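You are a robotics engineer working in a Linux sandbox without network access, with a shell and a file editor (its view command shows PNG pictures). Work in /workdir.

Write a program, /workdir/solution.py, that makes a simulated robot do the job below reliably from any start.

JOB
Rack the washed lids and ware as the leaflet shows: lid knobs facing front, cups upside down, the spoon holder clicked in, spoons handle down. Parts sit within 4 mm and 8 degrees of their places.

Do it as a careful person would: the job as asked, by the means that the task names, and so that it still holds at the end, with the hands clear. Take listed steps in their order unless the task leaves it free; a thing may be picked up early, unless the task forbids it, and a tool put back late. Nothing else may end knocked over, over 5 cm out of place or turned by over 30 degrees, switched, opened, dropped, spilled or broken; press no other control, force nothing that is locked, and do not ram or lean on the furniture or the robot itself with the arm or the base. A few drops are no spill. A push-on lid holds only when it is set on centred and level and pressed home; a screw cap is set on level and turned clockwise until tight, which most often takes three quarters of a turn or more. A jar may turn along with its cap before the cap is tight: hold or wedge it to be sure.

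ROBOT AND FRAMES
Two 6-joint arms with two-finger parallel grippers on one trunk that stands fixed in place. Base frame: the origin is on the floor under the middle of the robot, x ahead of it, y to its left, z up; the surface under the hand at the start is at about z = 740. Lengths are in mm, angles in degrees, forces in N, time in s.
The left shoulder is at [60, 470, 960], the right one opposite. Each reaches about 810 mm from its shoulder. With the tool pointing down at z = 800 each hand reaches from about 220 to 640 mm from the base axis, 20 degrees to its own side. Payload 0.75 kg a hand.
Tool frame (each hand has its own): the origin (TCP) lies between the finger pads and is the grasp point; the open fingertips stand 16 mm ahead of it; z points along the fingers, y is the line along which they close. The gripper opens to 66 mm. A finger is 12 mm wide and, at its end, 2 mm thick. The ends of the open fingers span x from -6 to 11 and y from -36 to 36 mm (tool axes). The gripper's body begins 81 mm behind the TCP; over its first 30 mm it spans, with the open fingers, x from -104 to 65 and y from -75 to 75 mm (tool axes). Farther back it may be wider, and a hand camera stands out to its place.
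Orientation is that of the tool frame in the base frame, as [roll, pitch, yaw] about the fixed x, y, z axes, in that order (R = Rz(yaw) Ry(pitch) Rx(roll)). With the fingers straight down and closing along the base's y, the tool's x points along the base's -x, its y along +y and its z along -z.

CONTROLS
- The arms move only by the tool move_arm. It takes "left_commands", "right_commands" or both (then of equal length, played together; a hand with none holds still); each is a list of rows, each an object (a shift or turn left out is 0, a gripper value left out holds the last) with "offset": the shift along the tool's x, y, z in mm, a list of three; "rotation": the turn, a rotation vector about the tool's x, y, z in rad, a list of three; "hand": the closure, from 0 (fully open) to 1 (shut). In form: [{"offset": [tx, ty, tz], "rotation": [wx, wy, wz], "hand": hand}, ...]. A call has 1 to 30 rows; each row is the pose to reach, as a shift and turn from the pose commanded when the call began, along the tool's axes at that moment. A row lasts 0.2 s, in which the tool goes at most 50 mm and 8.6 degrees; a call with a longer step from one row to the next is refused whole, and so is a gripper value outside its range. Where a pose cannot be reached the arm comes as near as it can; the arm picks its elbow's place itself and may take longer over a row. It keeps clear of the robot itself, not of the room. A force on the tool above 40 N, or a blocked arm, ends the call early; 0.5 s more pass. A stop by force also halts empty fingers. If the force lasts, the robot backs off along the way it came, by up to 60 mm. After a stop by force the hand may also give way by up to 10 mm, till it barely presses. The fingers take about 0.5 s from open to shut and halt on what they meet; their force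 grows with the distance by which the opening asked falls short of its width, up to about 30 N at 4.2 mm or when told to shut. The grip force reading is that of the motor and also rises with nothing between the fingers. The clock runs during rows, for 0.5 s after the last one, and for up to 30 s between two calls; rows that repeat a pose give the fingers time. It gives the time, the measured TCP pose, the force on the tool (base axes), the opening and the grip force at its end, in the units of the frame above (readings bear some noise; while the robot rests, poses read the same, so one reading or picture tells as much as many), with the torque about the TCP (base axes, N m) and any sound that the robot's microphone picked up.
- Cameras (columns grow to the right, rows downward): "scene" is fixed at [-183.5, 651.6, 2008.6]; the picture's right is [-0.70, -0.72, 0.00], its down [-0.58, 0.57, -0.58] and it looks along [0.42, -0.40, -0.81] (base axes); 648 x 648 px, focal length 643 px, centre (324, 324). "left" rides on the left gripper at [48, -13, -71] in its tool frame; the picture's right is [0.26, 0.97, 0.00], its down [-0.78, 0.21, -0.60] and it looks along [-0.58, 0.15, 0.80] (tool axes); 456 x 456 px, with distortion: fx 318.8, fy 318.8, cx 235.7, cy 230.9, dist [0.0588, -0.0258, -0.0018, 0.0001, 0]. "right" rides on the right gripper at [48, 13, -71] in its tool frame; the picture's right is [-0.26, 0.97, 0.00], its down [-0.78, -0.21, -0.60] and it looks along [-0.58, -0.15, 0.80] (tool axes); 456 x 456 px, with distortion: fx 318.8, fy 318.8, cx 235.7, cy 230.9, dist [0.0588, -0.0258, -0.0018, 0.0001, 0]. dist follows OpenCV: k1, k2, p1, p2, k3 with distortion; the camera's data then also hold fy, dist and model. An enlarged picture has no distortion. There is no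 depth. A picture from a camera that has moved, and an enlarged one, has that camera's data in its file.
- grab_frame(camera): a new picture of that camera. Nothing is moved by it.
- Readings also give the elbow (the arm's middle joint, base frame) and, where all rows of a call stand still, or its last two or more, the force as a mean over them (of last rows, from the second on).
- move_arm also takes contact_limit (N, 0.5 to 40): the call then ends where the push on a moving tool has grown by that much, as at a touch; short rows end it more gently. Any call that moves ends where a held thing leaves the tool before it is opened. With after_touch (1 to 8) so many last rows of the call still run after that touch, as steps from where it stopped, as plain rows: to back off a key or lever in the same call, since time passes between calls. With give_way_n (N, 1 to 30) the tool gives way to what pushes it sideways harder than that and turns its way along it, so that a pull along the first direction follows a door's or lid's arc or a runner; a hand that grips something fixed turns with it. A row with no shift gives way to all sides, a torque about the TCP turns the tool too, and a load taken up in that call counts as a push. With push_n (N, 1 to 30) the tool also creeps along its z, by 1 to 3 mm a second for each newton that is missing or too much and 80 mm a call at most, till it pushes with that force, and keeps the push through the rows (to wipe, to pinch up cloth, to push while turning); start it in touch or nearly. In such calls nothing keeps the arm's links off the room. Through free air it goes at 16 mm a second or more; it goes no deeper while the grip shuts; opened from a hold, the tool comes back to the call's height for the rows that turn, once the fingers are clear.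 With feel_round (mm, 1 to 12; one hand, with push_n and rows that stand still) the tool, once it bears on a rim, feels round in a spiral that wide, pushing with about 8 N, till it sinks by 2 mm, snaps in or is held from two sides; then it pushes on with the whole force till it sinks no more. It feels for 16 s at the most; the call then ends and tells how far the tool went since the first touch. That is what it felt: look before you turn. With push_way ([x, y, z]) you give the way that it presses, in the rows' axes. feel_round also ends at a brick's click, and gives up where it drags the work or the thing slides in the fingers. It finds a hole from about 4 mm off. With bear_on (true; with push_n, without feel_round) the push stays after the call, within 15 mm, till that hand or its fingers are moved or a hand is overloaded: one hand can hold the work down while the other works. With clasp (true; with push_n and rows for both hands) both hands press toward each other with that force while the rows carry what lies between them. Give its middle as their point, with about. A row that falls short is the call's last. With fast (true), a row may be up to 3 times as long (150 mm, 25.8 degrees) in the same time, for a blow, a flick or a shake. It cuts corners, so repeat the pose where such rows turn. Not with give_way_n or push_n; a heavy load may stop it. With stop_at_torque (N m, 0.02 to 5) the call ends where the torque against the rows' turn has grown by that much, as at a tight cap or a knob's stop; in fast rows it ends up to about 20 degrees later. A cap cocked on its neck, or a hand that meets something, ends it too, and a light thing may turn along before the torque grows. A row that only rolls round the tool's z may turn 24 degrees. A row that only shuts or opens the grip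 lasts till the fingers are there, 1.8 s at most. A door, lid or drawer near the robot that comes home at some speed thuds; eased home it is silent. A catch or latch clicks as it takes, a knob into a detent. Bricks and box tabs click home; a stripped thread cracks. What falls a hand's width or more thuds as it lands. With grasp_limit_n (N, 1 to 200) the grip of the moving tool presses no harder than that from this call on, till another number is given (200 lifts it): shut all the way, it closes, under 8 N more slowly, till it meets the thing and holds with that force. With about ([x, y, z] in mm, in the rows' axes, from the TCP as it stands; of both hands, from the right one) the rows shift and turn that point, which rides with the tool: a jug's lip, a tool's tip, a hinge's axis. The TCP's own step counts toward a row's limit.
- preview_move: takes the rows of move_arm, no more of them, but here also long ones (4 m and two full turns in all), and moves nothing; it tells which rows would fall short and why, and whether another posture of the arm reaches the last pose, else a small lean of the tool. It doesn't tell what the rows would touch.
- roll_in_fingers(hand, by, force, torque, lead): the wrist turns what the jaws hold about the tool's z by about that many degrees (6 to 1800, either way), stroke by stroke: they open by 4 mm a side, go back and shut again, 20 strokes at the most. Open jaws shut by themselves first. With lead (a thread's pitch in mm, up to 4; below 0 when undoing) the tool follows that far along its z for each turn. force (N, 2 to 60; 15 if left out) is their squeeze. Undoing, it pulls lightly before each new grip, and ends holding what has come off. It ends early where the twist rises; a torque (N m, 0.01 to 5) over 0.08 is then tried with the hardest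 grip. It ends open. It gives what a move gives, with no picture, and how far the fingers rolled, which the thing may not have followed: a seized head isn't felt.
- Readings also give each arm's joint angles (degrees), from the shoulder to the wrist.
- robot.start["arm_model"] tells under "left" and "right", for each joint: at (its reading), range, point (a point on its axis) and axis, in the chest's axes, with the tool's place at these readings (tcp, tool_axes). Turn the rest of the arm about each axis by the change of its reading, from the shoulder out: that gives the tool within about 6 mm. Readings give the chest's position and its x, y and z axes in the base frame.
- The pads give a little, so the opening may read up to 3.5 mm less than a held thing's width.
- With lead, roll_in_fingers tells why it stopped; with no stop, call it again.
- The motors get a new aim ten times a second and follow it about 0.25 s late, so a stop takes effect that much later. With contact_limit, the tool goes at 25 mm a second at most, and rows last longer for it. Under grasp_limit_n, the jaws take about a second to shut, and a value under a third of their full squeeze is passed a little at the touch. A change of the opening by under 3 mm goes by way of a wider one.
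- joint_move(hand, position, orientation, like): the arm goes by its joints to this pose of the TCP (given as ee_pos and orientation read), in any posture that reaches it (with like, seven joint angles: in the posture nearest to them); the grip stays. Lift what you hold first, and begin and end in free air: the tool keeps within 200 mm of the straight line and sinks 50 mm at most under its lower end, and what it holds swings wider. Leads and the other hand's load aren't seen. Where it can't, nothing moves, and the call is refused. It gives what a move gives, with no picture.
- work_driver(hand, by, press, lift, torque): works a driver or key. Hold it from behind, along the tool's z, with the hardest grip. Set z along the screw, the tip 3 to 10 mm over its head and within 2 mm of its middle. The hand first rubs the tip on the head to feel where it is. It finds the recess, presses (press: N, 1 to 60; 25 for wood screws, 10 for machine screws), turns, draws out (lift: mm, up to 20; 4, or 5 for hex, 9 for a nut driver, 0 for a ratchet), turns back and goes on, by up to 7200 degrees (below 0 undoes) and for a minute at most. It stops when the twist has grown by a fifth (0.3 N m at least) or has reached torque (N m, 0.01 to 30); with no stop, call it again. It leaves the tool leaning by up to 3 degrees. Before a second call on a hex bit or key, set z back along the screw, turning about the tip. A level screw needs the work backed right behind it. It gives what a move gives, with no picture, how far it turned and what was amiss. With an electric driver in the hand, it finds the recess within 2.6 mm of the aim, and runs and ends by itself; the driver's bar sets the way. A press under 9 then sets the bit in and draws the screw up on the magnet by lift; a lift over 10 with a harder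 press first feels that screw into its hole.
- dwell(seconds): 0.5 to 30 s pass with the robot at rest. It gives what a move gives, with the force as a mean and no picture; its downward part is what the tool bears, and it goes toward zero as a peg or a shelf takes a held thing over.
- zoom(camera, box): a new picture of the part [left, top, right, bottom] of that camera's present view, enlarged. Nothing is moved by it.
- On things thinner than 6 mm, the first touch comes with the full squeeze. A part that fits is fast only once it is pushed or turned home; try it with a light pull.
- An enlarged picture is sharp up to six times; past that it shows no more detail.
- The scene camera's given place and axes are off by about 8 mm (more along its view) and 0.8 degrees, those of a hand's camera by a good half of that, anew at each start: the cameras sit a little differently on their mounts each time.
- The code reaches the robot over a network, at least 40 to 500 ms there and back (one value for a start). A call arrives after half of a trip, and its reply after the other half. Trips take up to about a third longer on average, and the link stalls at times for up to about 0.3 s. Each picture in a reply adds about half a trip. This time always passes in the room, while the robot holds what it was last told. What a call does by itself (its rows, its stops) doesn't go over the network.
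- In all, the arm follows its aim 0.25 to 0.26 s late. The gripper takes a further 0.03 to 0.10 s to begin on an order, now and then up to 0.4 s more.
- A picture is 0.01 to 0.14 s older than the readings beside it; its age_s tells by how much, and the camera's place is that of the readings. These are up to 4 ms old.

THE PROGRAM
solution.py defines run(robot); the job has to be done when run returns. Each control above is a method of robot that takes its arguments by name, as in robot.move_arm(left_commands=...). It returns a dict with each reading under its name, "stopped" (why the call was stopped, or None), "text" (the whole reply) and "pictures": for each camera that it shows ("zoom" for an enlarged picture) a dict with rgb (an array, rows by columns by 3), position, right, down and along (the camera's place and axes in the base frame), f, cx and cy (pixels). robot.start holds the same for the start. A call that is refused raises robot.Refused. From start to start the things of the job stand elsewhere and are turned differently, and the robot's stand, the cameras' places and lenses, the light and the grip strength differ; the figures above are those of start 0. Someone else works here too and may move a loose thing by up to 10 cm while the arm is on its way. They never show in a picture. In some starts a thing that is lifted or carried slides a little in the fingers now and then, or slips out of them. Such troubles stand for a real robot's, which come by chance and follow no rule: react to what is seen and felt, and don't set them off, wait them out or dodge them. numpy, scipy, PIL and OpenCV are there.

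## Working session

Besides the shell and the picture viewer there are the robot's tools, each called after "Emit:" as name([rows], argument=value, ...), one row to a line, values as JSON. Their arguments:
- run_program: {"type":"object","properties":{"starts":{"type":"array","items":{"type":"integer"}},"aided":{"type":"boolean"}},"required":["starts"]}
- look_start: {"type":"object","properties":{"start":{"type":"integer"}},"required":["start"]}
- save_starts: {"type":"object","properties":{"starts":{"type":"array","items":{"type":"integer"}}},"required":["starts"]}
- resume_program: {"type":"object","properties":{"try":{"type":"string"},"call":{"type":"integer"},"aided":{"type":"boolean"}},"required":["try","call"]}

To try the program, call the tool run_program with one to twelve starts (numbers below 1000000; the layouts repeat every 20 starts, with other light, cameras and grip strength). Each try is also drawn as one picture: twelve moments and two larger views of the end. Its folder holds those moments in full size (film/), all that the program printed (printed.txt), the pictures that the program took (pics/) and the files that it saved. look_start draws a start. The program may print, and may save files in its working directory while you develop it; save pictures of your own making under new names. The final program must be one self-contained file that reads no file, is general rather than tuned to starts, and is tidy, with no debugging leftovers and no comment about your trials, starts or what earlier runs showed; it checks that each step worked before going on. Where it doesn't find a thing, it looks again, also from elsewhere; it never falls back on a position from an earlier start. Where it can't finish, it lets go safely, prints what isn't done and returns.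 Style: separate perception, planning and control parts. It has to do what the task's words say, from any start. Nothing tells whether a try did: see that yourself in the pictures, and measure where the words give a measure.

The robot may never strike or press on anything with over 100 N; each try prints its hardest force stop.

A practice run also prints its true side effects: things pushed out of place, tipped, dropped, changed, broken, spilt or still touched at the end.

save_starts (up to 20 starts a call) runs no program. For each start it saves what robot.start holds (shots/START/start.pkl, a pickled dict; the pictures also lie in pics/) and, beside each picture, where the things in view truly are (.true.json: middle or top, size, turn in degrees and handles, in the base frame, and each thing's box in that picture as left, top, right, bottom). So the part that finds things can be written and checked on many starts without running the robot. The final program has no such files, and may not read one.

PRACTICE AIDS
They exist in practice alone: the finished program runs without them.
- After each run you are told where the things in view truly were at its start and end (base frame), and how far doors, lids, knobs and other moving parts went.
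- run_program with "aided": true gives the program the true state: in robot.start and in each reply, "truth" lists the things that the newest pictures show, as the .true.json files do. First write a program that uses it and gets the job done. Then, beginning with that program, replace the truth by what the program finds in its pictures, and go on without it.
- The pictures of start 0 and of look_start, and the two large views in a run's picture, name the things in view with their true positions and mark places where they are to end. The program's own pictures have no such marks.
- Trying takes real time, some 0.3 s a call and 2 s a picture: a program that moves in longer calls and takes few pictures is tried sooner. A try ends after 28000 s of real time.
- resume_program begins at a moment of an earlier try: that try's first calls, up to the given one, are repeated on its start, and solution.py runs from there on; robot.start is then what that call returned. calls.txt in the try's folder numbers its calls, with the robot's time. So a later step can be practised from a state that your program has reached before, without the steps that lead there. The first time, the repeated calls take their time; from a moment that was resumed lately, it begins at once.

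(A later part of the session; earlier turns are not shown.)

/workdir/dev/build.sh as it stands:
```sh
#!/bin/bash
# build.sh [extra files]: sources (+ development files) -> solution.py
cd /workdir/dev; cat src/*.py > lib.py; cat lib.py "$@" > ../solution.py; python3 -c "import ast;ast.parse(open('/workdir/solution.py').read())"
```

Emit:
run_program(starts=[300,301,302,303,304,305,306,307,308,309], aided=false)

```text
start 300: the program ran to its end; ended at 1943 s after 941 calls; force stops 0; side effects: none; picture: runs/034_start300/film.png
truly, at the start (base frame, mm): draining rack middle [464.0, 62.0, 786.0], turned -89.0 degrees; side plate middle [603.0, -280.0, 752.0], turned -91.0 degrees; large pot lid middle [577.0, 380.0, 771.0], turned -89.0 degrees; medium pot lid middle [390.0, 367.0, 770.0], turned -89.0 degrees; small pot lid middle [377.0, 535.0, 769.0], turned -89.0 degrees; tea tumbler middle [751.0, 474.0, 782.0], turned -30.0 degrees; tea tumbler middle [551.0, 563.0, 786.0], turned -89.0 degrees; tea tumbler middle [482.0, 507.0, 786.0], turned -89.0 degrees; chutney bowl middle [434.0, -424.0, 761.0], turned -33.0 degrees; chutney bowl middle [442.0, -543.0, 757.0], turned 129.0 degrees; dessert spoon middle [367.0, -261.0, 754.0], turned -91.0 degrees; dessert spoon middle [410.0, -262.0, 754.0], turned -91.0 degrees; dessert spoon middle [453.0, -263.0, 754.0], turned -91.0 degrees; dessert spoon middle [496.0, -264.0, 754.0], turned -91.0 degrees; spoon holder middle [603.0, -446.0, 777.0], turned -1.0 degrees; orange tray middle [516.0, -344.0, 747.0], turned -91.0 degrees
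truly, at the end (base frame, mm): draining rack middle [464.0, 62.0, 786.0], turned -89.0 degrees; side plate middle [580.0, 153.0, 846.0], turned -77.0 degrees; large pot lid middle [482.0, 151.0, 840.0], turned -47.0 degrees; medium pot lid middle [418.0, 150.0, 827.0], turned -86.0 degrees; small pot lid middle [354.0, 148.0, 812.0], turned -74.0 degrees; tea tumbler middle [437.0, -76.0, 796.0], turned -80.0 degrees; tea tumbler middle [517.0, -75.0, 796.0], turned -72.0 degrees; tea tumbler middle [515.0, 10.0, 796.0], turned -10.0 degrees; chutney bowl middle [362.0, 9.0, 771.0], turned -33.0 degrees; chutney bowl middle [363.0, -78.0, 771.0], turned -87.0 degrees; dessert spoon middle [590.0, 18.0, 832.0], turned -27.0 degrees; dessert spoon middle [590.0, -15.0, 832.0], turned 14.0 degrees; dessert spoon middle [590.0, -51.0, 832.0], turned -2.0 degrees; dessert spoon middle [590.0, -88.0, 832.0], turned 1.0 degrees; spoon holder middle [582.0, -34.0, 787.0], turned 91.0 degrees
[10] All the ware is in the rack.
[10] The large lid in slot 2 leans by 10 degrees.
[10] The medium lid in slot 3 leans by 13 degrees.
[10] The small lid in slot 4 leans by 15 degrees.
[10] The spoon in tube 1 leans by 8 degrees.
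[10] calls 941 t 1942 cpu 157 real 2751

start 301: the program ran to its end; ended at 2022 s after 1268 calls; force stops 0; side effects: none; picture: runs/034_start301/film.png
truly, at the start (base frame, mm): draining rack middle [512.0, -3.0, 786.0], turned -92.0 degrees; side plate middle [636.0, -319.0, 752.0], turned -90.0 degrees; large pot lid middle [641.0, 338.0, 771.0], turned -90.0 degrees; medium pot lid middle [453.0, 330.0, 770.0], turned -90.0 degrees; small pot lid middle [444.0, 498.0, 769.0], turned -90.0 degrees; tea tumbler middle [706.0, 510.0, 786.0], turned 75.0 degrees; tea tumbler middle [619.0, 522.0, 786.0], turned -90.0 degrees; tea tumbler middle [549.0, 467.0, 786.0], turned -90.0 degrees; chutney bowl middle [448.0, -632.0, 757.0], turned 150.0 degrees; chutney bowl middle [488.0, -474.0, 761.0], turned -179.0 degrees; dessert spoon middle [400.0, -306.0, 754.0], turned -90.0 degrees; dessert spoon middle [443.0, -306.0, 754.0], turned -90.0 degrees; dessert spoon middle [486.0, -306.0, 754.0], turned -90.0 degrees; dessert spoon middle [529.0, -306.0, 754.0], turned -90.0 degrees; spoon holder middle [640.0, -485.0, 777.0], turned 0.0 degrees; orange tray middle [550.0, -385.0, 747.0], turned -90.0 degrees
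truly, at the end (base frame, mm): draining rack middle [512.0, -3.0, 786.0], turned -92.0 degrees; side plate middle [633.0, 81.0, 846.0], turned 86.0 degrees; large pot lid middle [535.0, 85.0, 841.0], turned 58.0 degrees; medium pot lid middle [471.0, 87.0, 827.0], turned -92.0 degrees; small pot lid middle [407.0, 89.0, 813.0], turned 35.0 degrees; tea tumbler middle [477.0, -140.0, 796.0], turned 104.0 degrees; tea tumbler middle [559.0, -144.0, 796.0], turned -60.0 degrees; tea tumbler middle [561.0, -57.0, 796.0], turned 63.0 degrees; chutney bowl middle [407.0, -51.0, 771.0], turned 149.0 degrees; chutney bowl middle [404.0, -138.0, 771.0], turned -35.0 degrees; dessert spoon middle [617.0, -53.0, 831.0], turned -171.0 degrees; dessert spoon middle [633.0, -88.0, 832.0], turned -8.0 degrees; dessert spoon middle [626.0, -129.0, 832.0], turned -94.0 degrees; dessert spoon middle [631.0, -159.0, 832.0], turned 27.0 degrees; spoon holder middle [625.0, -105.0, 787.0], turned 88.0 degrees
[5] Trouble: the right arm cannot reach that far.
[13] All the ware is in the rack.
[13] The large lid in slot 2 leans by 10 degrees.
[13] The medium lid in slot 3 leans by 12 degrees.
[13] The small lid in slot 4 leans by 15 degrees.
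[13] The spoon in tube 1 leans by 12 degrees.
[13] calls 1268 t 2022 cpu 208 real 3040

start 302: the program ran to its end; ended at 2720 s after 1159 calls; force stops 0; side effects: none; picture: runs/034_start302/film.png
truly, at the start (base frame, mm): draining rack middle [521.0, 45.0, 786.0], turned -92.0 degrees; side plate middle [649.0, -282.0, 752.0], turned -90.0 degrees; large pot lid middle [671.0, 377.0, 771.0], turned -91.0 degrees; medium pot lid middle [483.0, 371.0, 770.0], turned -91.0 degrees; small pot lid middle [476.0, 539.0, 769.0], turned -91.0 degrees; tea tumbler middle [720.0, 514.0, 786.0], turned -91.0 degrees; tea tumbler middle [651.0, 561.0, 786.0], turned -91.0 degrees; tea tumbler middle [580.0, 507.0, 786.0], turned -91.0 degrees; chutney bowl middle [456.0, -442.0, 761.0], turned 72.0 degrees; chutney bowl middle [327.0, -239.0, 757.0], turned 151.0 degrees; dessert spoon middle [413.0, -270.0, 754.0], turned -90.0 degrees; dessert spoon middle [456.0, -270.0, 754.0], turned -90.0 degrees; dessert spoon middle [499.0, -270.0, 754.0], turned -90.0 degrees; dessert spoon middle [542.0, -270.0, 754.0], turned -90.0 degrees; spoon holder middle [653.0, -448.0, 777.0], turned 0.0 degrees
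truly, at the end (base frame, mm): draining rack middle [520.0, 45.0, 786.0], turned -92.0 degrees; side plate middle [641.0, 130.0, 846.0], turned -92.0 degrees; large pot lid middle [543.0, 132.0, 841.0], turned 85.0 degrees; medium pot lid middle [479.0, 135.0, 827.0], turned -92.0 degrees; small pot lid middle [415.0, 137.0, 812.0], turned -87.0 degrees; tea tumbler middle [487.0, -91.0, 796.0], turned -116.0 degrees; tea tumbler middle [568.0, -94.0, 796.0], turned -21.0 degrees; tea tumbler middle [569.0, -9.0, 796.0], turned -2.0 degrees; chutney bowl middle [413.0, -90.0, 771.0], turned -144.0 degrees; chutney bowl middle [415.0, -4.0, 771.0], turned -9.0 degrees; dessert spoon middle [641.0, -3.0, 832.0], turned 8.0 degrees; dessert spoon middle [642.0, -39.0, 833.0], turned -3.0 degrees; dessert spoon middle [641.0, -75.0, 832.0], turned -8.0 degrees; dessert spoon middle [640.0, -111.0, 832.0], turned -22.0 degrees; spoon holder middle [634.0, -57.0, 787.0], turned 88.0 degrees
[5] Trouble: the fingers closed to 3 mm, which is not the spoon.
[5] Trouble: the right hand finds no grip on the spoon.
[5] Trouble: the spoon is not where it was.
[5] Trouble: the spoon is not where it was.
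[5] Trouble: the spoon is not where it was.
[5] Trouble: there is no way to bring the spoon to its place.
[9] Trouble: the tumbler has slipped out of the left hand.
[9] Trouble: the left arm was stopped: stopped in row 1 (left hand): the held thing left the tool; the commanded pose is now the measured one.
[5] Not done: spoon in tube 1.
[5] The large lid in slot 2 leans by 10 degrees.
[5] The medium lid in slot 3 leans by 12 degrees.
[5] The small lid in slot 4 leans by 15 degrees.
[5] calls 1159 t 2720 cpu 1079 real 4240

start 303: the program ran to its end; ended at 1856 s after 1176 calls; force stops 0; side effects: none; picture: runs/034_start303/film.png
truly, at the start (base frame, mm): draining rack middle [520.0, -50.0, 786.0], turned -90.0 degrees; side plate middle [636.0, -369.0, 752.0], turned -90.0 degrees; large pot lid middle [638.0, 267.0, 771.0], turned -90.0 degrees; medium pot lid middle [450.0, 257.0, 770.0], turned -90.0 degrees; small pot lid middle [440.0, 425.0, 769.0], turned -90.0 degrees; tea tumbler middle [685.0, 405.0, 786.0], turned -90.0 degrees; tea tumbler middle [573.0, 530.0, 782.0], turned 102.0 degrees; tea tumbler middle [545.0, 395.0, 786.0], turned -90.0 degrees; chutney bowl middle [423.0, -568.0, 761.0], turned -176.0 degrees; chutney bowl middle [671.0, -652.0, 757.0], turned -111.0 degrees; dessert spoon middle [400.0, -356.0, 754.0], turned -90.0 degrees; dessert spoon middle [443.0, -356.0, 754.0], turned -90.0 degrees; dessert spoon middle [486.0, -356.0, 754.0], turned -90.0 degrees; dessert spoon middle [529.0, -356.0, 754.0], turned -90.0 degrees; spoon holder middle [640.0, -535.0, 777.0], turned 0.0 degrees; orange tray middle [550.0, -435.0, 747.0], turned -90.0 degrees
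truly, at the end (base frame, mm): draining rack middle [521.0, -50.0, 786.0], turned -90.0 degrees; side plate middle [638.0, 38.0, 846.0], turned 87.0 degrees; large pot lid middle [540.0, 39.0, 840.0], turned 93.0 degrees; medium pot lid middle [476.0, 39.0, 827.0], turned -92.0 degrees; small pot lid middle [412.0, 38.0, 812.0], turned -90.0 degrees; tea tumbler middle [493.0, -186.0, 796.0], turned -94.0 degrees; tea tumbler middle [573.0, -188.0, 796.0], turned -165.0 degrees; tea tumbler middle [573.0, -101.0, 796.0], turned 90.0 degrees; chutney bowl middle [418.0, -101.0, 771.0], turned -176.0 degrees; chutney bowl middle [418.0, -188.0, 771.0], turned -95.0 degrees; dessert spoon middle [645.0, -92.0, 832.0], turned 4.0 degrees; dessert spoon middle [645.0, -129.0, 832.0], turned -13.0 degrees; dessert spoon middle [646.0, -168.0, 832.0], turned -40.0 degrees; dessert spoon middle [646.0, -201.0, 832.0], turned -13.0 degrees; spoon holder middle [637.0, -147.0, 787.0], turned 90.0 degrees; blue glass cloth middle [431.0, 627.0, 760.0], its own corners [[472.0, 565.0, 753.0], [401.0, 603.0, 741.0], [393.0, 668.0, 741.0], [487.0, 640.0, 757.0]], 21% lying open
[8] All the ware is in the rack.
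[8] The large lid in slot 2 leans by 10 degrees.
[8] The medium lid in slot 3 leans by 13 degrees.
[8] The small lid in slot 4 leans by 16 degrees.
[8] calls 1176 t 1856 cpu 165 real 2846

start 304: the program ran to its end; ended at 1960 s after 1224 calls; force stops 0; side effects: none; picture: runs/034_start304/film.png
truly, at the start (base frame, mm): draining rack middle [491.0, 8.0, 786.0], turned -90.0 degrees; side plate middle [636.0, -319.0, 752.0], turned -90.0 degrees; large pot lid middle [646.0, 340.0, 771.0], turned -94.0 degrees; medium pot lid middle [458.0, 341.0, 770.0], turned -94.0 degrees; small pot lid middle [458.0, 509.0, 769.0], turned -94.0 degrees; tea tumbler middle [702.0, 474.0, 786.0], turned -94.0 degrees; tea tumbler middle [635.0, 524.0, 786.0], turned -94.0 degrees; tea tumbler middle [561.0, 473.0, 786.0], turned -94.0 degrees; chutney bowl middle [413.0, -583.0, 757.0], turned 168.0 degrees; chutney bowl middle [445.0, -430.0, 761.0], turned 77.0 degrees; dessert spoon middle [400.0, -306.0, 754.0], turned -90.0 degrees; dessert spoon middle [443.0, -306.0, 754.0], turned -90.0 degrees; dessert spoon middle [486.0, -306.0, 754.0], turned -90.0 degrees; dessert spoon middle [529.0, -306.0, 754.0], turned -90.0 degrees; spoon holder middle [640.0, -485.0, 777.0], turned 0.0 degrees; orange tray middle [550.0, -385.0, 747.0], turned -90.0 degrees
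truly, at the end (base frame, mm): draining rack middle [491.0, 9.0, 786.0], turned -90.0 degrees; side plate middle [609.0, 98.0, 846.0], turned 89.0 degrees; large pot lid middle [511.0, 97.0, 841.0], turned 73.0 degrees; medium pot lid middle [447.0, 96.0, 827.0], turned -88.0 degrees; small pot lid middle [383.0, 97.0, 812.0], turned -8.0 degrees; tea tumbler middle [463.0, -130.0, 796.0], turned -87.0 degrees; tea tumbler middle [543.0, -129.0, 796.0], turned -11.0 degrees; tea tumbler middle [544.0, -44.0, 796.0], turned 103.0 degrees; chutney bowl middle [388.0, -43.0, 771.0], turned 167.0 degrees; chutney bowl middle [389.0, -130.0, 771.0], turned -140.0 degrees; dessert spoon middle [616.0, -37.0, 832.0], turned -3.0 degrees; dessert spoon middle [616.0, -71.0, 832.0], turned 3.0 degrees; dessert spoon middle [616.0, -108.0, 832.0], turned 4.0 degrees; dessert spoon middle [616.0, -144.0, 832.0], turned -22.0 degrees; spoon holder middle [608.0, -89.0, 787.0], turned 90.0 degrees
[4] Trouble: the holder has slid in the right hand.
[13] All the ware is in the rack.
[13] The large lid in slot 2 leans by 10 degrees.
[13] The medium lid in slot 3 leans by 12 degrees.
[13] The small lid in slot 4 leans by 15 degrees.
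[13] calls 1224 t 1960 cpu 178 real 3025

start 305: the program ran to its end; ended at 1580 s after 1011 calls; force stops 0; side effects: none; picture: runs/034_start305/film.png
truly, at the start (base frame, mm): draining rack middle [512.0, -3.0, 786.0], turned -89.0 degrees; side plate middle [636.0, -319.0, 752.0], turned -90.0 degrees; large pot lid middle [623.0, 326.0, 771.0], turned -92.0 degrees; medium pot lid middle [435.0, 324.0, 770.0], turned -92.0 degrees; small pot lid middle [432.0, 492.0, 769.0], turned -92.0 degrees; tea tumbler middle [802.0, 376.0, 782.0], turned -80.0 degrees; tea tumbler middle [655.0, 513.0, 786.0], turned 167.0 degrees; tea tumbler middle [577.0, 593.0, 782.0], turned 177.0 degrees; chutney bowl middle [412.0, -431.0, 761.0], turned -148.0 degrees; chutney bowl middle [406.0, -610.0, 757.0], turned -97.0 degrees; dessert spoon middle [400.0, -306.0, 754.0], turned -90.0 degrees; dessert spoon middle [443.0, -306.0, 754.0], turned -90.0 degrees; dessert spoon middle [486.0, -306.0, 754.0], turned -90.0 degrees; dessert spoon middle [529.0, -306.0, 754.0], turned -90.0 degrees; spoon holder middle [640.0, -485.0, 777.0], turned 0.0 degrees
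truly, at the end (base frame, mm): draining rack middle [512.0, -3.0, 786.0], turned -89.0 degrees; side plate middle [628.0, 89.0, 846.0], turned 90.0 degrees; large pot lid middle [530.0, 86.0, 840.0], turned 48.0 degrees; medium pot lid middle [466.0, 84.0, 827.0], turned -88.0 degrees; small pot lid middle [402.0, 83.0, 812.0], turned -88.0 degrees; tea tumbler middle [486.0, -140.0, 796.0], turned -136.0 degrees; tea tumbler middle [567.0, -139.0, 796.0], turned -134.0 degrees; tea tumbler middle [566.0, -54.0, 796.0], turned 3.0 degrees; chutney bowl middle [411.0, -144.0, 771.0], turned -60.0 degrees; chutney bowl middle [410.0, -56.0, 771.0], turned -97.0 degrees; dessert spoon middle [637.0, -47.0, 832.0], turned -35.0 degrees; dessert spoon middle [638.0, -80.0, 832.0], turned 2.0 degrees; dessert spoon middle [639.0, -117.0, 832.0], turned -16.0 degrees; dessert spoon middle [640.0, -151.0, 832.0], turned 0.0 degrees; spoon holder middle [631.0, -98.0, 787.0], turned 91.0 degrees; blue glass cloth middle [431.0, 677.0, 760.0], its own corners [[472.0, 615.0, 753.0], [401.0, 653.0, 741.0], [393.0, 718.0, 741.0], [487.0, 690.0, 757.0]], 21% lying open
[13] All the ware is in the rack.
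[13] The large lid in slot 2 leans by 10 degrees.
[13] The medium lid in slot 3 leans by 12 degrees.
[13] The small lid in slot 4 leans by 15 degrees.
[13] calls 1011 t 1580 cpu 153 real 2415

start 306: the program ran to its end; ended at 1807 s after 1122 calls; force stops 0; side effects: none; picture: runs/034_start306/film.png
truly, at the start (base frame, mm): draining rack middle [445.0, 40.0, 786.0], turned -90.0 degrees; side plate middle [586.0, -269.0, 752.0], turned -90.0 degrees; large pot lid middle [584.0, 376.0, 771.0], turned -90.0 degrees; medium pot lid middle [396.0, 367.0, 770.0], turned -90.0 degrees; small pot lid middle [386.0, 535.0, 769.0], turned -90.0 degrees; tea tumbler middle [617.0, 560.0, 786.0], turned -10.0 degrees; tea tumbler middle [732.0, 327.0, 782.0], turned -75.0 degrees; tea tumbler middle [503.0, 570.0, 786.0], turned -165.0 degrees; chutney bowl middle [472.0, -429.0, 761.0], turned -1.0 degrees; chutney bowl middle [486.0, -557.0, 757.0], turned -93.0 degrees; dessert spoon middle [350.0, -256.0, 754.0], turned -90.0 degrees; dessert spoon middle [393.0, -256.0, 754.0], turned -90.0 degrees; dessert spoon middle [436.0, -256.0, 754.0], turned -90.0 degrees; dessert spoon middle [479.0, -256.0, 754.0], turned -90.0 degrees; spoon holder middle [590.0, -435.0, 777.0], turned 0.0 degrees; orange tray middle [500.0, -335.0, 747.0], turned -90.0 degrees
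truly, at the end (base frame, mm): draining rack middle [444.0, 41.0, 786.0], turned -90.0 degrees; side plate middle [562.0, 128.0, 846.0], turned 86.0 degrees; large pot lid middle [465.0, 128.0, 841.0], turned 29.0 degrees; medium pot lid middle [400.0, 129.0, 827.0], turned -90.0 degrees; small pot lid middle [336.0, 129.0, 812.0], turned 58.0 degrees; tea tumbler middle [496.0, -96.0, 796.0], turned -3.0 degrees; tea tumbler middle [416.0, -97.0, 796.0], turned -76.0 degrees; tea tumbler middle [496.0, -11.0, 796.0], turned -35.0 degrees; chutney bowl middle [341.0, -10.0, 771.0], turned -1.0 degrees; chutney bowl middle [340.0, -97.0, 771.0], turned 46.0 degrees; dessert spoon middle [570.0, -7.0, 832.0], turned -28.0 degrees; dessert spoon middle [569.0, -39.0, 832.0], turned 1.0 degrees; dessert spoon middle [568.0, -76.0, 832.0], turned -17.0 degrees; dessert spoon middle [568.0, -111.0, 832.0], turned -4.0 degrees; spoon holder middle [560.0, -58.0, 787.0], turned 90.0 degrees; blue glass cloth middle [381.0, 727.0, 760.0], its own corners [[422.0, 665.0, 753.0], [351.0, 703.0, 741.0], [343.0, 768.0, 741.0], [437.0, 740.0, 757.0]], 21% lying open
[13] All the ware is in the rack.
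[13] The large lid in slot 2 leans by 10 degrees.
[13] The medium lid in slot 3 leans by 12 degrees.
[13] The small lid in slot 4 leans by 15 degrees.
[13] The spoon in tube 1 is turned by 12 degrees.
[13] calls 1122 t 1806 cpu 180 real 2798

start 307: the program ran to its end; ended at 2040 s after 1226 calls; force stops 0; side effects: none; picture: runs/034_start307/film.png
truly, at the start (base frame, mm): draining rack middle [528.0, 20.0, 786.0], turned -89.0 degrees; side plate middle [636.0, -319.0, 752.0], turned -90.0 degrees; large pot lid middle [637.0, 336.0, 771.0], turned -93.0 degrees; medium pot lid middle [449.0, 337.0, 770.0], turned -93.0 degrees; small pot lid middle [449.0, 505.0, 769.0], turned -93.0 degrees; tea tumbler middle [704.0, 516.0, 786.0], turned -10.0 degrees; tea tumbler middle [625.0, 520.0, 786.0], turned -93.0 degrees; tea tumbler middle [552.0, 469.0, 786.0], turned -93.0 degrees; chutney bowl middle [534.0, -617.0, 757.0], turned -70.0 degrees; chutney bowl middle [404.0, -608.0, 757.0], turned -102.0 degrees; dessert spoon middle [400.0, -306.0, 754.0], turned -90.0 degrees; dessert spoon middle [443.0, -306.0, 754.0], turned -90.0 degrees; dessert spoon middle [486.0, -306.0, 754.0], turned -90.0 degrees; dessert spoon middle [529.0, -306.0, 754.0], turned -90.0 degrees; spoon holder middle [630.0, -466.0, 777.0], turned 170.0 degrees; orange tray middle [550.0, -385.0, 747.0], turned -90.0 degrees
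truly, at the end (base frame, mm): draining rack middle [527.0, 20.0, 786.0], turned -89.0 degrees; side plate middle [644.0, 111.0, 846.0], turned 89.0 degrees; large pot lid middle [546.0, 109.0, 840.0], turned 60.0 degrees; medium pot lid middle [482.0, 107.0, 827.0], turned -89.0 degrees; small pot lid middle [418.0, 107.0, 812.0], turned -89.0 degrees; tea tumbler middle [502.0, -116.0, 796.0], turned -22.0 degrees; tea tumbler middle [582.0, -117.0, 796.0], turned -32.0 degrees; tea tumbler middle [579.0, -31.0, 796.0], turned 63.0 degrees; chutney bowl middle [428.0, -120.0, 771.0], turned 49.0 degrees; chutney bowl middle [426.0, -33.0, 771.0], turned -103.0 degrees; dessert spoon middle [655.0, -25.0, 832.0], turned -36.0 degrees; dessert spoon middle [655.0, -58.0, 832.0], turned -6.0 degrees; dessert spoon middle [655.0, -93.0, 833.0], turned -1.0 degrees; dessert spoon middle [656.0, -129.0, 832.0], turned 1.0 degrees; spoon holder middle [646.0, -76.0, 787.0], turned -89.0 degrees
[13] All the ware is in the rack.
[13] The large lid in slot 2 leans by 10 degrees.
[13] The medium lid in slot 3 leans by 12 degrees.
[13] The small lid in slot 4 leans by 15 degrees.
[13] The spoon in tube 1 is turned by 9 degrees.
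[13] calls 1226 t 2040 cpu 175 real 3038

start 308: the program ran to its end; ended at 4854 s after 2858 calls; force stops 2, the hardest at 40 N; side effects: none; picture: runs/034_start308/film.png
truly, at the start (base frame, mm): draining rack middle [524.0, 0.0, 786.0], turned -87.0 degrees; side plate middle [636.0, -319.0, 752.0], turned -90.0 degrees; large pot lid middle [636.0, 334.0, 771.0], turned -90.0 degrees; medium pot lid middle [448.0, 325.0, 770.0], turned -90.0 degrees; small pot lid middle [439.0, 493.0, 769.0], turned -90.0 degrees; tea tumbler middle [809.0, 449.0, 782.0], turned -136.0 degrees; tea tumbler middle [674.0, 488.0, 786.0], turned 48.0 degrees; tea tumbler middle [544.0, 463.0, 786.0], turned -90.0 degrees; chutney bowl middle [407.0, -433.0, 761.0], turned -82.0 degrees; chutney bowl middle [475.0, -511.0, 761.0], turned 84.0 degrees; dessert spoon middle [400.0, -306.0, 754.0], turned -90.0 degrees; dessert spoon middle [443.0, -306.0, 754.0], turned -90.0 degrees; dessert spoon middle [486.0, -306.0, 754.0], turned -90.0 degrees; dessert spoon middle [529.0, -306.0, 754.0], turned -90.0 degrees; spoon holder middle [640.0, -485.0, 777.0], turned 0.0 degrees
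truly, at the end (base frame, mm): draining rack middle [525.0, 1.0, 786.0], turned -87.0 degrees; side plate middle [638.0, 95.0, 846.0], turned -66.0 degrees; large pot lid middle [540.0, 89.0, 840.0], turned 57.0 degrees; medium pot lid middle [476.0, 86.0, 827.0], turned -87.0 degrees; small pot lid middle [412.0, 83.0, 812.0], turned -87.0 degrees; tea tumbler middle [494.0, -142.0, 796.0], turned -112.0 degrees; tea tumbler middle [526.0, -97.0, 805.0], turned 92.0 degrees; tea tumbler middle [500.0, -47.0, 796.0], turned -137.0 degrees; chutney bowl middle [423.0, -56.0, 771.0], turned -83.0 degrees; chutney bowl middle [428.0, -142.0, 771.0], turned -93.0 degrees; dessert spoon middle [400.0, -306.0, 754.0], turned -90.0 degrees; dessert spoon middle [443.0, -306.0, 754.0], turned -90.0 degrees; dessert spoon middle [486.0, -306.0, 754.0], turned -90.0 degrees; dessert spoon middle [529.0, -306.0, 754.0], turned -90.0 degrees; spoon holder middle [638.0, -68.0, 771.0], turned 93.0 degrees
[9] Trouble: the tumbler does not go down into its place.
[9] Trouble: the right arm cannot reach that far.
[9] Trouble: the tumbler has slid in the right hand.
[9] Trouble: the right arm cannot reach that far.
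[9] Trouble: the right arm cannot reach that far.
[9] Trouble: the right arm cannot reach that far.
[10] Trouble: the tumbler does not go down into its place.
[10] Trouble: the tumbler has slid in the right hand.
[10] Trouble: the right arm cannot reach that far.
[10] Trouble: the tumbler has slid in the right hand.
[10] Trouble: the tumbler has slid in the right hand.
[10] Trouble: the right arm cannot reach that far.
[12] Trouble: there is no way to bring the bowl to its place.
[12] Trouble: there is no way to bring the bowl to its place.
[9] Trouble: the tumbler has slid in the right hand.
[9] Trouble: the right hand does not get to its grip.
[9] Trouble: the tumbler has slid in the right hand.
[9] Trouble: the tumbler does not go down into its place.
[9] Trouble: the tumbler does not go down into its place.
[9] Trouble: the tumbler does not go down into its place.
[10] Trouble: the right arm cannot reach that far.
[10] Trouble: the right arm cannot reach that far.
[10] Trouble: the right arm was stopped: stopped in row 1 (right hand): the force on the tool passed its limit at 40 N (the readings are from after the stop); the commanded pose is now the measured one.
[10] Trouble: the tumbler has slid in the right hand.
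[10] Trouble: the right arm was stopped: stopped in row 1 (right hand): the force on the tool passed its limit at 40 N (the readings are from after the stop); the commanded pose is now the measured one.
[10] Trouble: the tumbler has slipped out of the right hand.
[12] Not done: holder in seat, spoon in tube 1, spoon in tube 2, spoon in tube 3, spoon in tube 4, tumbler in tall peg 1, tumbler in tall peg 2.
[12] The large lid in slot 2 leans by 10 degrees.
[12] The medium lid in slot 3 leans by 12 degrees.
[12] The small lid in slot 4 leans by 15 degrees.
[12] calls 2858 t 4854 cpu 2045 real 8740

start 309: the program ran to its end; ended at 1912 s after 1025 calls; force stops 0; side effects: none; picture: runs/034_start309/film.png
truly, at the start (base frame, mm): draining rack middle [520.0, 52.0, 786.0], turned -91.0 degrees; side plate middle [617.0, -298.0, 752.0], turned -88.0 degrees; large pot lid middle [619.0, 381.0, 771.0], turned -91.0 degrees; medium pot lid middle [431.0, 376.0, 770.0], turned -91.0 degrees; small pot lid middle [425.0, 544.0, 769.0], turned -91.0 degrees; tea tumbler middle [808.0, 485.0, 782.0], turned 37.0 degrees; tea tumbler middle [648.0, 579.0, 786.0], turned -3.0 degrees; tea tumbler middle [529.0, 511.0, 786.0], turned -91.0 degrees; chutney bowl middle [396.0, -446.0, 761.0], turned 158.0 degrees; chutney bowl middle [483.0, -439.0, 761.0], turned -89.0 degrees; dessert spoon middle [381.0, -294.0, 754.0], turned -88.0 degrees; dessert spoon middle [424.0, -293.0, 754.0], turned -88.0 degrees; dessert spoon middle [467.0, -291.0, 754.0], turned -88.0 degrees; dessert spoon middle [510.0, -289.0, 754.0], turned -88.0 degrees; spoon holder middle [628.0, -464.0, 777.0], turned 2.0 degrees
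truly, at the end (base frame, mm): draining rack middle [520.0, 52.0, 786.0], turned -91.0 degrees; side plate middle [639.0, 139.0, 846.0], turned -90.0 degrees; large pot lid middle [543.0, 140.0, 845.0], turned -31.0 degrees; medium pot lid middle [477.0, 141.0, 827.0], turned -91.0 degrees; small pot lid middle [413.0, 142.0, 812.0], turned -89.0 degrees; tea tumbler middle [489.0, -84.0, 796.0], turned 18.0 degrees; tea tumbler middle [568.0, -86.0, 796.0], turned 23.0 degrees; tea tumbler middle [570.0, -1.0, 796.0], turned -26.0 degrees; chutney bowl middle [416.0, 2.0, 771.0], turned 3.0 degrees; chutney bowl middle [413.0, -84.0, 771.0], turned 0.0 degrees; dessert spoon middle [635.0, 2.0, 833.0], turned -93.0 degrees; dessert spoon middle [643.0, -29.0, 832.0], turned -2.0 degrees; dessert spoon middle [643.0, -65.0, 832.0], turned -3.0 degrees; dessert spoon middle [641.0, -102.0, 832.0], turned -5.0 degrees; spoon holder middle [635.0, -48.0, 787.0], turned 89.0 degrees
[5] Trouble: the spoon has slipped out of the right hand.
[5] All the ware is in the rack.
[5] The medium lid in slot 3 leans by 12 degrees.
[5] The small lid in slot 4 leans by 15 degrees.
[5] calls 1025 t 1912 cpu 185 real 2742
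```

```bash
cd /workdir/dev; ./build.sh; awk '/STEP 4/{p=1} /STEP 10/{p=0} p' ../runs/034_start308/trace.txt | cut -c1-210 | head -90
```

```text
STEP 4 holder call 258 t 543 cpu 65
  fit#66 c262 fit_unmoved holder [87, 86] sup 0.96 {0: 93, 1: 98} seen 2.0 tw [-0.2 -0.3  0.5  0.  -0.  -0. ]
  fit#67 c265 fit_unmoved holder [88, 87, 86] sup 0.94 {0: 95, 1: 92, 2: 95} seen 2.6 tw [ 0.1  0.   0.3 -0.   0.   0. ]
  settle [-3.9  1.7  4.4] -> [ 0.9 -0.7 -0. ] 1 calls
  settle [ 0.9 -0.7 -0. ] -> [0.6 0.2 0.5] 3 calls
  shut c272 right: width 22.2 force 33.2 az -24 el 48 [  7.  33. 108. -86.  21. -70.]
  fit#68 c275 check_grip holder [89, 90] sup 0.98 {0: 96, 1: 98} seen 1.4 tw [ 0.1 -0.1 -0.8 -0.8  0.  -0.3]
  fit#69 c276 find_pushed_rack rack [91] sup 0.78 {0: 77} seen 0.7 tw [-0. -0.  0. -0.  0.  0.]
 > carry right to seat [644.  -88.7  14. ] c276
  fit#70 c284 check_grip holder [92, 93, 94] sup 0.94 {0: 95, 1: 96, 2: 93} seen 2.0 tw [-0.2  0.   0.2  0.2  0.2  0.3]
  settle [-2.6  1.5 -7.1] -> [-0.8  0.2 -1.8] 2 calls
  down c289 20:(-0.0 -0.8 0.3|4) 16:(3.1 -1.2 1.2|3) 11:(1.0 0.2 2.1|3)
  fit#71 c291 check_grip holder [95, 96] sup 0.89 {0: 82, 1: 92} seen 1.5 tw [-0.2 -0.1  0.5  0.  -0.   0. ]
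  settle [1.3 0.7 1.5] -> [ 0.2 -0.   1. ] 4 calls
  down c297 7:(-0.6 0.1 1.2|4) 3:(0.7 0.3 3.9|7)
  fit#72 c303 set_down holder [97, 98] sup 0.93 {0: 94, 1: 92} seen 1.5 tw [-0.5 -0.1  1.1 -0.1  0.9  0.1]
 > let_go right c303
  fit#73 c309 measure holder [99, 100, 101] sup 0.93 {0: 87, 1: 95, 2: 96} seen 2.3 tw [-0.8 -0.2  0.9 -0.3  1.   0.2]
 > click_in c309
  shut c311 right: width 0.0 force 24.4 az 68 el 49 [ 18.  50.  60.  43.  49. 107.]
  settle [ 1.5  1.1 21.9] -> [ 0.2 -0.4 -0.6] 4 calls
  down c328 8:(-0.6 -1.3 0.4|4) 4:(1.1 -0.7 -0.5|3) -0:(1.9 -0.4 -2.1|3) -4:(0.4 -0.4 1.6|3) -8:(0.1 -0.1 -0.8|3) -12:(-2.1 2.3 -2.5|2) -16:(-3.0 -0.1 -5.9|2) -20:(1.5 1.9 -1.7|3) -24:(1.0 -0.5 3.9|-3) -28:(1.6
  fit#74 c335 measure holder [102, 103, 104] sup 0.22 {0: 24, 1: 23, 2: 19} seen 2.2 tw [ 3.2  0.4  1.1 -1.8  0.   1. ]
  fit#75 c335 measure holder [102, 103, 104] sup 0.26 {0: 23, 1: 23, 2: 29} seen 2.2 tw [ 0.8  6.6 -6.5  4.8 -2.7  2.6]
  fit#76 c335 measure holder [102, 103, 104] sup 0.43 {0: 42, 1: 57, 2: 40} seen 1.8 tw [-18.   21.7  19.4 -24.1  -4.9  -4.5]
  fit#77 c337 measure holder [102, 103, 104, 105] sup 0.17 {0: 17, 1: 9, 2: 21, 3: 16} seen 2.8 tw [ 2.1 -0.9 -0.9 30.5  0.5  0.5]
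  fit#78 c337 measure holder [102, 103, 104, 105] sup 0.22 {0: 20, 1: 23, 2: 25, 3: 17} seen 3.1 tw [-0.   5.5 -7.   3.9 -1.8  1.4]
  fit#79 c337 measure holder [102, 103, 104, 105] sup 0.31 {0: 43, 1: 33, 2: 30, 3: 24} seen 2.8 tw [-4.6  9.2  5.1 46.5 -3.4 -0.4]
 > seek c337
 > examine c337
  fit#80 c349 measure holder [106, 107, 108, 109] sup 0.20 {0: 27, 1: 17, 2: 12, 3: 21} seen 3.7 tw [-1.   0.  -2.2 11.7  0.9  0.9]
  fit#81 c349 measure holder [106, 107, 108, 109] sup 0.20 {0: 28, 1: 14, 2: 12, 3: 26} seen 3.6 tw [-1.4  0.9 -2.3 -4.  -3.1  3. ]
  fit#82 c349 measure holder [106, 107, 108, 109] sup 0.31 {0: 36, 1: 16, 2: 42, 3: 25} seen 3.2 tw [ -9.6  24.1  19.5 -15.5  -1.2  -6.3]
  fit#83 c357 seek holder [110, 111, 112, 113] sup 0.25 {0: 21, 1: 27, 2: 24, 3: 26} seen 3.8 tw [ 2.3  4.1 -6.  41.5  1.8  0.1]
  fit#84 c357 seek holder [110, 111, 112, 113] sup 0.76 {0: 79, 1: 69, 2: 71, 3: 82} seen 3.8 tw [-4.6 -1.4 -1.2 10.7  0.8 -0.7]
  fit#85 c357 seek holder [110, 111, 112, 113] sup 0.47 {0: 42, 1: 41, 2: 57, 3: 47} seen 3.9 tw [-1.3  0.9  0.6 -0.3  0.9 -1.7]
  fit#86 c357 seek holder [110, 111, 112, 113] sup 0.76 {0: 79, 1: 69, 2: 71, 3: 82} seen 3.8 tw [-1.4 -3.6 -1.7  2.4  0.3 -6.5]
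  fit#87 c357 seek holder [110, 111, 112, 113] sup 0.46 {0: 43, 1: 45, 2: 54, 3: 40} seen 3.9 tw [ 2.2 -2.7  0.5 -0.4 -5.  -2.5]
  fit#88 c357 seek holder [110, 111, 112, 113] sup 0.33 {0: 34, 1: 27, 2: 27, 3: 43} seen 3.9 tw [ 2.8  2.3 -2.1  8.9  3.3 -0. ]
  fit#89 c367 seek holder [110, 111, 112, 113, 114, 115, 116, 117] sup 0.31 {0: 20, 1: 39, 2: 16, 3: 26, 4: 21, 5: 17, 6: 52, 7: 52} seen 7.9 tw [ -5.3   9.4  30.  -31.4   2.9   8. ]
  fit#90 c367 seek holder [110, 111, 112, 113, 114, 115, 116, 117] sup 0.73 {0: 78, 1: 69, 2: 70, 3: 82, 4: 79, 5: 70, 6: 66, 7: 67} seen 7.2 tw [ 0.5 -1.8  0.   2.4 -0.7 -5.1]
  fit#91 c367 seek holder [110, 111, 112, 113, 114, 115, 116, 117] sup 0.74 {0: 79, 1: 69, 2: 70, 3: 82, 4: 78, 5: 74, 6: 67, 7: 68} seen 7.2 tw [-1.2  0.2 -1.9  6.4  1.2 -0.3]
  fit#92 c367 seek holder [110, 111, 112, 113, 114, 115, 116, 117] sup 0.63 {0: 59, 1: 69, 2: 60, 3: 67, 4: 58, 5: 54, 6: 65, 7: 64} seen 7.2 tw [ 6.4 -1.2  0.2 -6.6 -6.  -2.1]
  fit#93 c367 seek holder [110, 111, 112, 113, 114, 115, 116, 117] sup 0.30 {0: 41, 1: 7, 2: 43, 3: 12, 4: 38, 5: 14, 6: 46, 7: 43} seen 5.3 tw [ 1.8 -1.4  0.5 -1.1  0.4  0.5]
  fit#94 c367 seek holder [110, 111, 112, 113, 114, 115, 116, 117] sup 0.27 {0: 39, 1: 11, 2: 40, 3: 14, 4: 39, 5: 3, 6: 28, 7: 24} seen 5.6 tw [-0.6 -0.8  1.6 -0.3 -2.4  0.2]
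  fit#95 c374 seek holder [110, 111, 112, 113, 114, 115, 116, 117, 118, 119, 120, 121] sup 0.34 {0: 21, 1: 40, 2: 17, 3: 28, 4: 22, 5: 18, 6: 53, 7: 52, 8: 26, 9: 36, 10: 41, 11: 41} seen 11.9 tw [ -5.1   9.7  
  fit#96 c374 seek holder [110, 111, 112, 113, 114, 115, 116, 117, 118, 119, 120, 121] sup 0.67 {0: 58, 1: 67, 2: 60, 3: 67, 4: 58, 5: 57, 6: 65, 7: 64, 8: 73, 9: 69, 10: 78, 11: 76} seen 11.0 tw [ 4.1 -2.8 -2.
  fit#97 c374 seek holder [110, 111, 112, 113, 114, 115, 116, 117, 118, 119, 120, 121] sup 0.52 {0: 42, 1: 54, 2: 54, 3: 54, 4: 42, 5: 41, 6: 48, 7: 47, 8: 55, 9: 58, 10: 61, 11: 61} seen 11.5 tw [ 1.  -3.4 -2.
  fit#98 c374 seek holder [110, 111, 112, 113, 114, 115, 116, 117, 118, 119, 120, 121] sup 0.41 {0: 43, 1: 45, 2: 17, 3: 40, 4: 41, 5: 44, 6: 33, 7: 33, 8: 46, 9: 36, 10: 53, 11: 54} seen 10.8 tw [-2.3 -9.3 -7.
  fit#99 c374 seek holder [110, 111, 112, 113, 114, 115, 116, 117, 118, 119, 120, 121] sup 0.29 {0: 37, 1: 26, 2: 37, 3: 15, 4: 39, 5: 23, 6: 26, 7: 25, 8: 40, 9: 27, 10: 8, 11: 9} seen 7.5 tw [ 4.8 -1.7  6.2 -
  fit#100 c374 seek holder [110, 111, 112, 113, 114, 115, 116, 117, 118, 119, 120, 121] sup 0.37 {0: 39, 1: 30, 2: 42, 3: 53, 4: 40, 5: 34, 6: 20, 7: 21, 8: 47, 9: 35, 10: 39, 11: 40} seen 10.3 tw [-0.7 -0.4  0
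  RESULT 4 seat FAIL [0.4 0.8 5.9 1.  0. ] 
 > review c374
  fit#101 c376 find_pushed_rack rack [122] sup 0.74 {0: 73} seen 0.6 tw [ 0.1  0.   0.  -0.   0.   0.1]
  fit#102 c387 _ large lid [123, 124, 125, 126, 127] sup 0.69 {0: 66, 1: 65, 2: 70, 3: 83, 4: 70} seen 4.0 tw [-0.2 -0.2  0.4  0.1  0.1 -0. ]
  fit#103 c387 _ medium lid [123, 124, 125, 126, 127] sup 0.71 {0: 65, 1: 65, 2: 77, 3: 83, 4: 73} seen 3.7 tw [-0.8  1.1  0.5  0.   0.1  0.1]
  fit#104 c387 _ small lid [123, 124, 125, 126, 127] sup 0.69 {0: 62, 1: 75, 2: 65, 3: 65, 4: 79} seen 3.5 tw [-0.3  0.4  0.5 -0.2 -0.6  0.2]
  fit#105 c387 _ plate [123, 124, 125, 126, 127] sup 0.76 {0: 83, 1: 72, 2: 74, 3: 72, 4: 69} seen 2.6 tw [ 0.5 -0.  -0.2 -0.1 -0.   0. ]
STEP 4 holder call 387 t 893 cpu 535
 > seek c387
 > examine c387
  fit#106 c397 measure holder [128, 129, 130, 131] sup 0.22 {0: 23, 1: 25, 2: 11, 3: 27} seen 3.8 tw [-1.7  3.3  1.7 17.   0.5  1. ]
  fit#107 c397 measure holder [128, 129, 130, 131] sup 0.20 {0: 25, 1: 19, 2: 9, 3: 26} seen 3.6 tw [ 5.4  2.1 -5.2 -2.  -0.4 -0.9]
  fit#108 c397 measure holder [128, 129, 130, 131] sup 0.36 {0: 49, 1: 23, 2: 39, 3: 25} seen 3.2 tw [-12.1  21.7  16.9 -25.1  -2.8 -11.9]
  fit#109 c405 seek holder [132, 133, 134, 135] sup 0.24 {0: 19, 1: 23, 2: 26, 3: 27} seen 3.9 tw [ 2.7  4.4 -6.2 42.2  0.   0.7]
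  fit#110 c405 seek holder [132, 133, 134, 135] sup 0.75 {0: 79, 1: 66, 2: 71, 3: 81} seen 3.8 tw [-5.6 -2.2 -1.8 10.3  1.  -0.8]
  fit#111 c405 seek holder [132, 133, 134, 135] sup 0.47 {0: 40, 1: 43, 2: 60, 3: 44} seen 3.9 tw [-1.6  1.4  1.2 -0.8 -0.2  0.6]
  fit#112 c405 seek holder [132, 133, 134, 135] sup 0.75 {0: 79, 1: 67, 2: 69, 3: 81} seen 3.8 tw [-1.7 -3.6 -1.9  2.5  0.1 -6.1]
  fit#113 c405 seek holder [132, 133, 134, 135] sup 0.47 {0: 43, 1: 44, 2: 55, 3: 43} seen 3.9 tw [ 2.1 -2.8  1.  -1.1 -4.7 -2.9]
  fit#114 c405 seek holder [132, 133, 134, 135] sup 0.34 {0: 35, 1: 28, 2: 25, 3: 46} seen 3.8 tw [ 0.9  2.5 -3.3  6.6  4.9 -1.7]
  fit#115 c412 seek holder [132, 133, 134, 135, 136, 137, 138, 139] sup 0.30 {0: 18, 1: 38, 2: 16, 3: 24, 4: 19, 5: 16, 6: 52, 7: 51} seen 7.9 tw [ -6.    8.6  30.7 -29.6   2.8   6.5]
  fit#116 c412 seek holder [132, 133, 134, 135, 136, 137, 138, 139] sup 0.73 {0: 80, 1: 66, 2: 69, 3: 80, 4: 80, 5: 75, 6: 63, 7: 65} seen 7.1 tw [-1.4 -0.1 -1.8  5.4  1.2 -0.2]
  fit#117 c412 seek holder [132, 133, 134, 135, 136, 137, 138, 139] sup 0.73 {0: 79, 1: 67, 2: 69, 3: 80, 4: 79, 5: 74, 6: 65, 7: 66} seen 7.1 tw [ 0.1 -1.8 -0.3  2.8 -0.6 -4.9]
  fit#118 c412 seek holder [132, 133, 134, 135, 136, 137, 138, 139] sup 0.62 {0: 57, 1: 71, 2: 53, 3: 65, 4: 56, 5: 59, 6: 65, 7: 64} seen 7.2 tw [ 6.2 -1.3  0.3 -6.2 -5.9 -2.6]
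  fit#119 c412 seek holder [132, 133, 134, 135, 136, 137, 138, 139] sup 0.37 {0: 30, 1: 26, 2: 27, 3: 31, 4: 29, 5: 44, 6: 51, 7: 52} seen 7.7 tw [ 1.7  2.6  1.3 -0.9 -1.   6.2]
  fit#120 c412 seek holder [132, 133, 134, 135, 136, 137, 138, 139] sup 0.25 {0: 34, 1: 13, 2: 35, 3: 15, 4: 36, 5: 5, 6: 27, 7: 25} seen 5.2 tw [-3.8  0.5  2.5  3.8  3.2  1.1]
  fit#121 c419 seek holder [132, 133, 134, 135, 136, 137, 138, 139, 140, 141, 142, 143] sup 0.34 {0: 22, 1: 42, 2: 15, 3: 26, 4: 22, 5: 30, 6: 46, 7: 46, 8: 23, 9: 47, 10: 40, 11: 39} seen 11.9 tw [ -3.8   8.6 
  fit#122 c419 seek holder [132, 133, 134, 135, 136, 137, 138, 139, 140, 141, 142, 143] sup 0.67 {0: 57, 1: 72, 2: 60, 3: 67, 4: 58, 5: 58, 6: 65, 7: 63, 8: 66, 9: 68, 10: 78, 11: 78} seen 10.9 tw [ 4.7 -3.1 -1
  fit#123 c419 seek holder [132, 133, 134, 135, 136, 137, 138, 139, 140, 141, 142, 143] sup 0.56 {0: 45, 1: 61, 2: 45, 3: 58, 4: 45, 5: 47, 6: 57, 7: 56, 8: 57, 9: 71, 10: 63, 11: 65} seen 10.9 tw [-7.4 -7.6  1
  fit#124 c419 seek holder [132, 133, 134, 135, 136, 137, 138, 139, 140, 141, 142, 143] sup 0.39 {0: 41, 1: 47, 2: 22, 3: 41, 4: 42, 5: 29, 6: 31, 7: 30, 8: 53, 9: 24, 10: 50, 11: 50} seen 10.7 tw [-1.7 -9.4 -7
  fit#125 c419 seek holder [132, 133, 134, 135, 136, 137, 138, 139, 140, 141, 142, 143] sup 0.28 {0: 38, 1: 19, 2: 30, 3: 20, 4: 39, 5: 34, 6: 19, 7: 13, 8: 40, 9: 24, 10: 8, 11: 7} seen 7.6 tw [-0.7  0.7  3.9 
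  fit#126 c419 seek holder [132, 133, 134, 135, 136, 137, 138, 139, 140, 141, 142, 143] sup 0.22 {0: 33, 1: 14, 2: 29, 3: 16, 4: 34, 5: 6, 6: 17, 7: 15, 8: 37, 9: 19, 10: 6, 11: 7} seen 8.6 tw [-0.1 -0.9  2.2  
  RESULT 4 seat FAIL [0.4 0.8 5.9 1.  0. ] 
STEP 4 holder call 419 t 1033 cpu 991
 > seek c419
 > examine c419
  fit#127 c430 measure holder [144, 145, 146, 147] sup 0.22 {0: 20, 1: 31, 2: 14, 3: 24} seen 3.8 tw [-3.4  3.9  0.9 16.1 -1.5  0.1]
  fit#128 c430 measure holder [144, 145, 146, 147] sup 0.20 {0: 21, 1: 21, 2: 13, 3: 22} seen 3.5 tw [ 1.6  1.4 -8.  -1.2 -2.7  1.6]
  fit#129 c430 measure holder [144, 145, 146, 147] sup 0.38 {0: 49, 1: 21, 2: 42, 3: 32} seen 3.2 tw [-11.6  24.9  18.9 -15.8  -1.1  -4.2]
  fit#130 c438 seek holder [148, 149, 150, 151] sup 0.22 {0: 17, 1: 21, 2: 26, 3: 23} seen 3.9 tw [ 4.   4.  -5.8 41.  -0.3  0.5]
```

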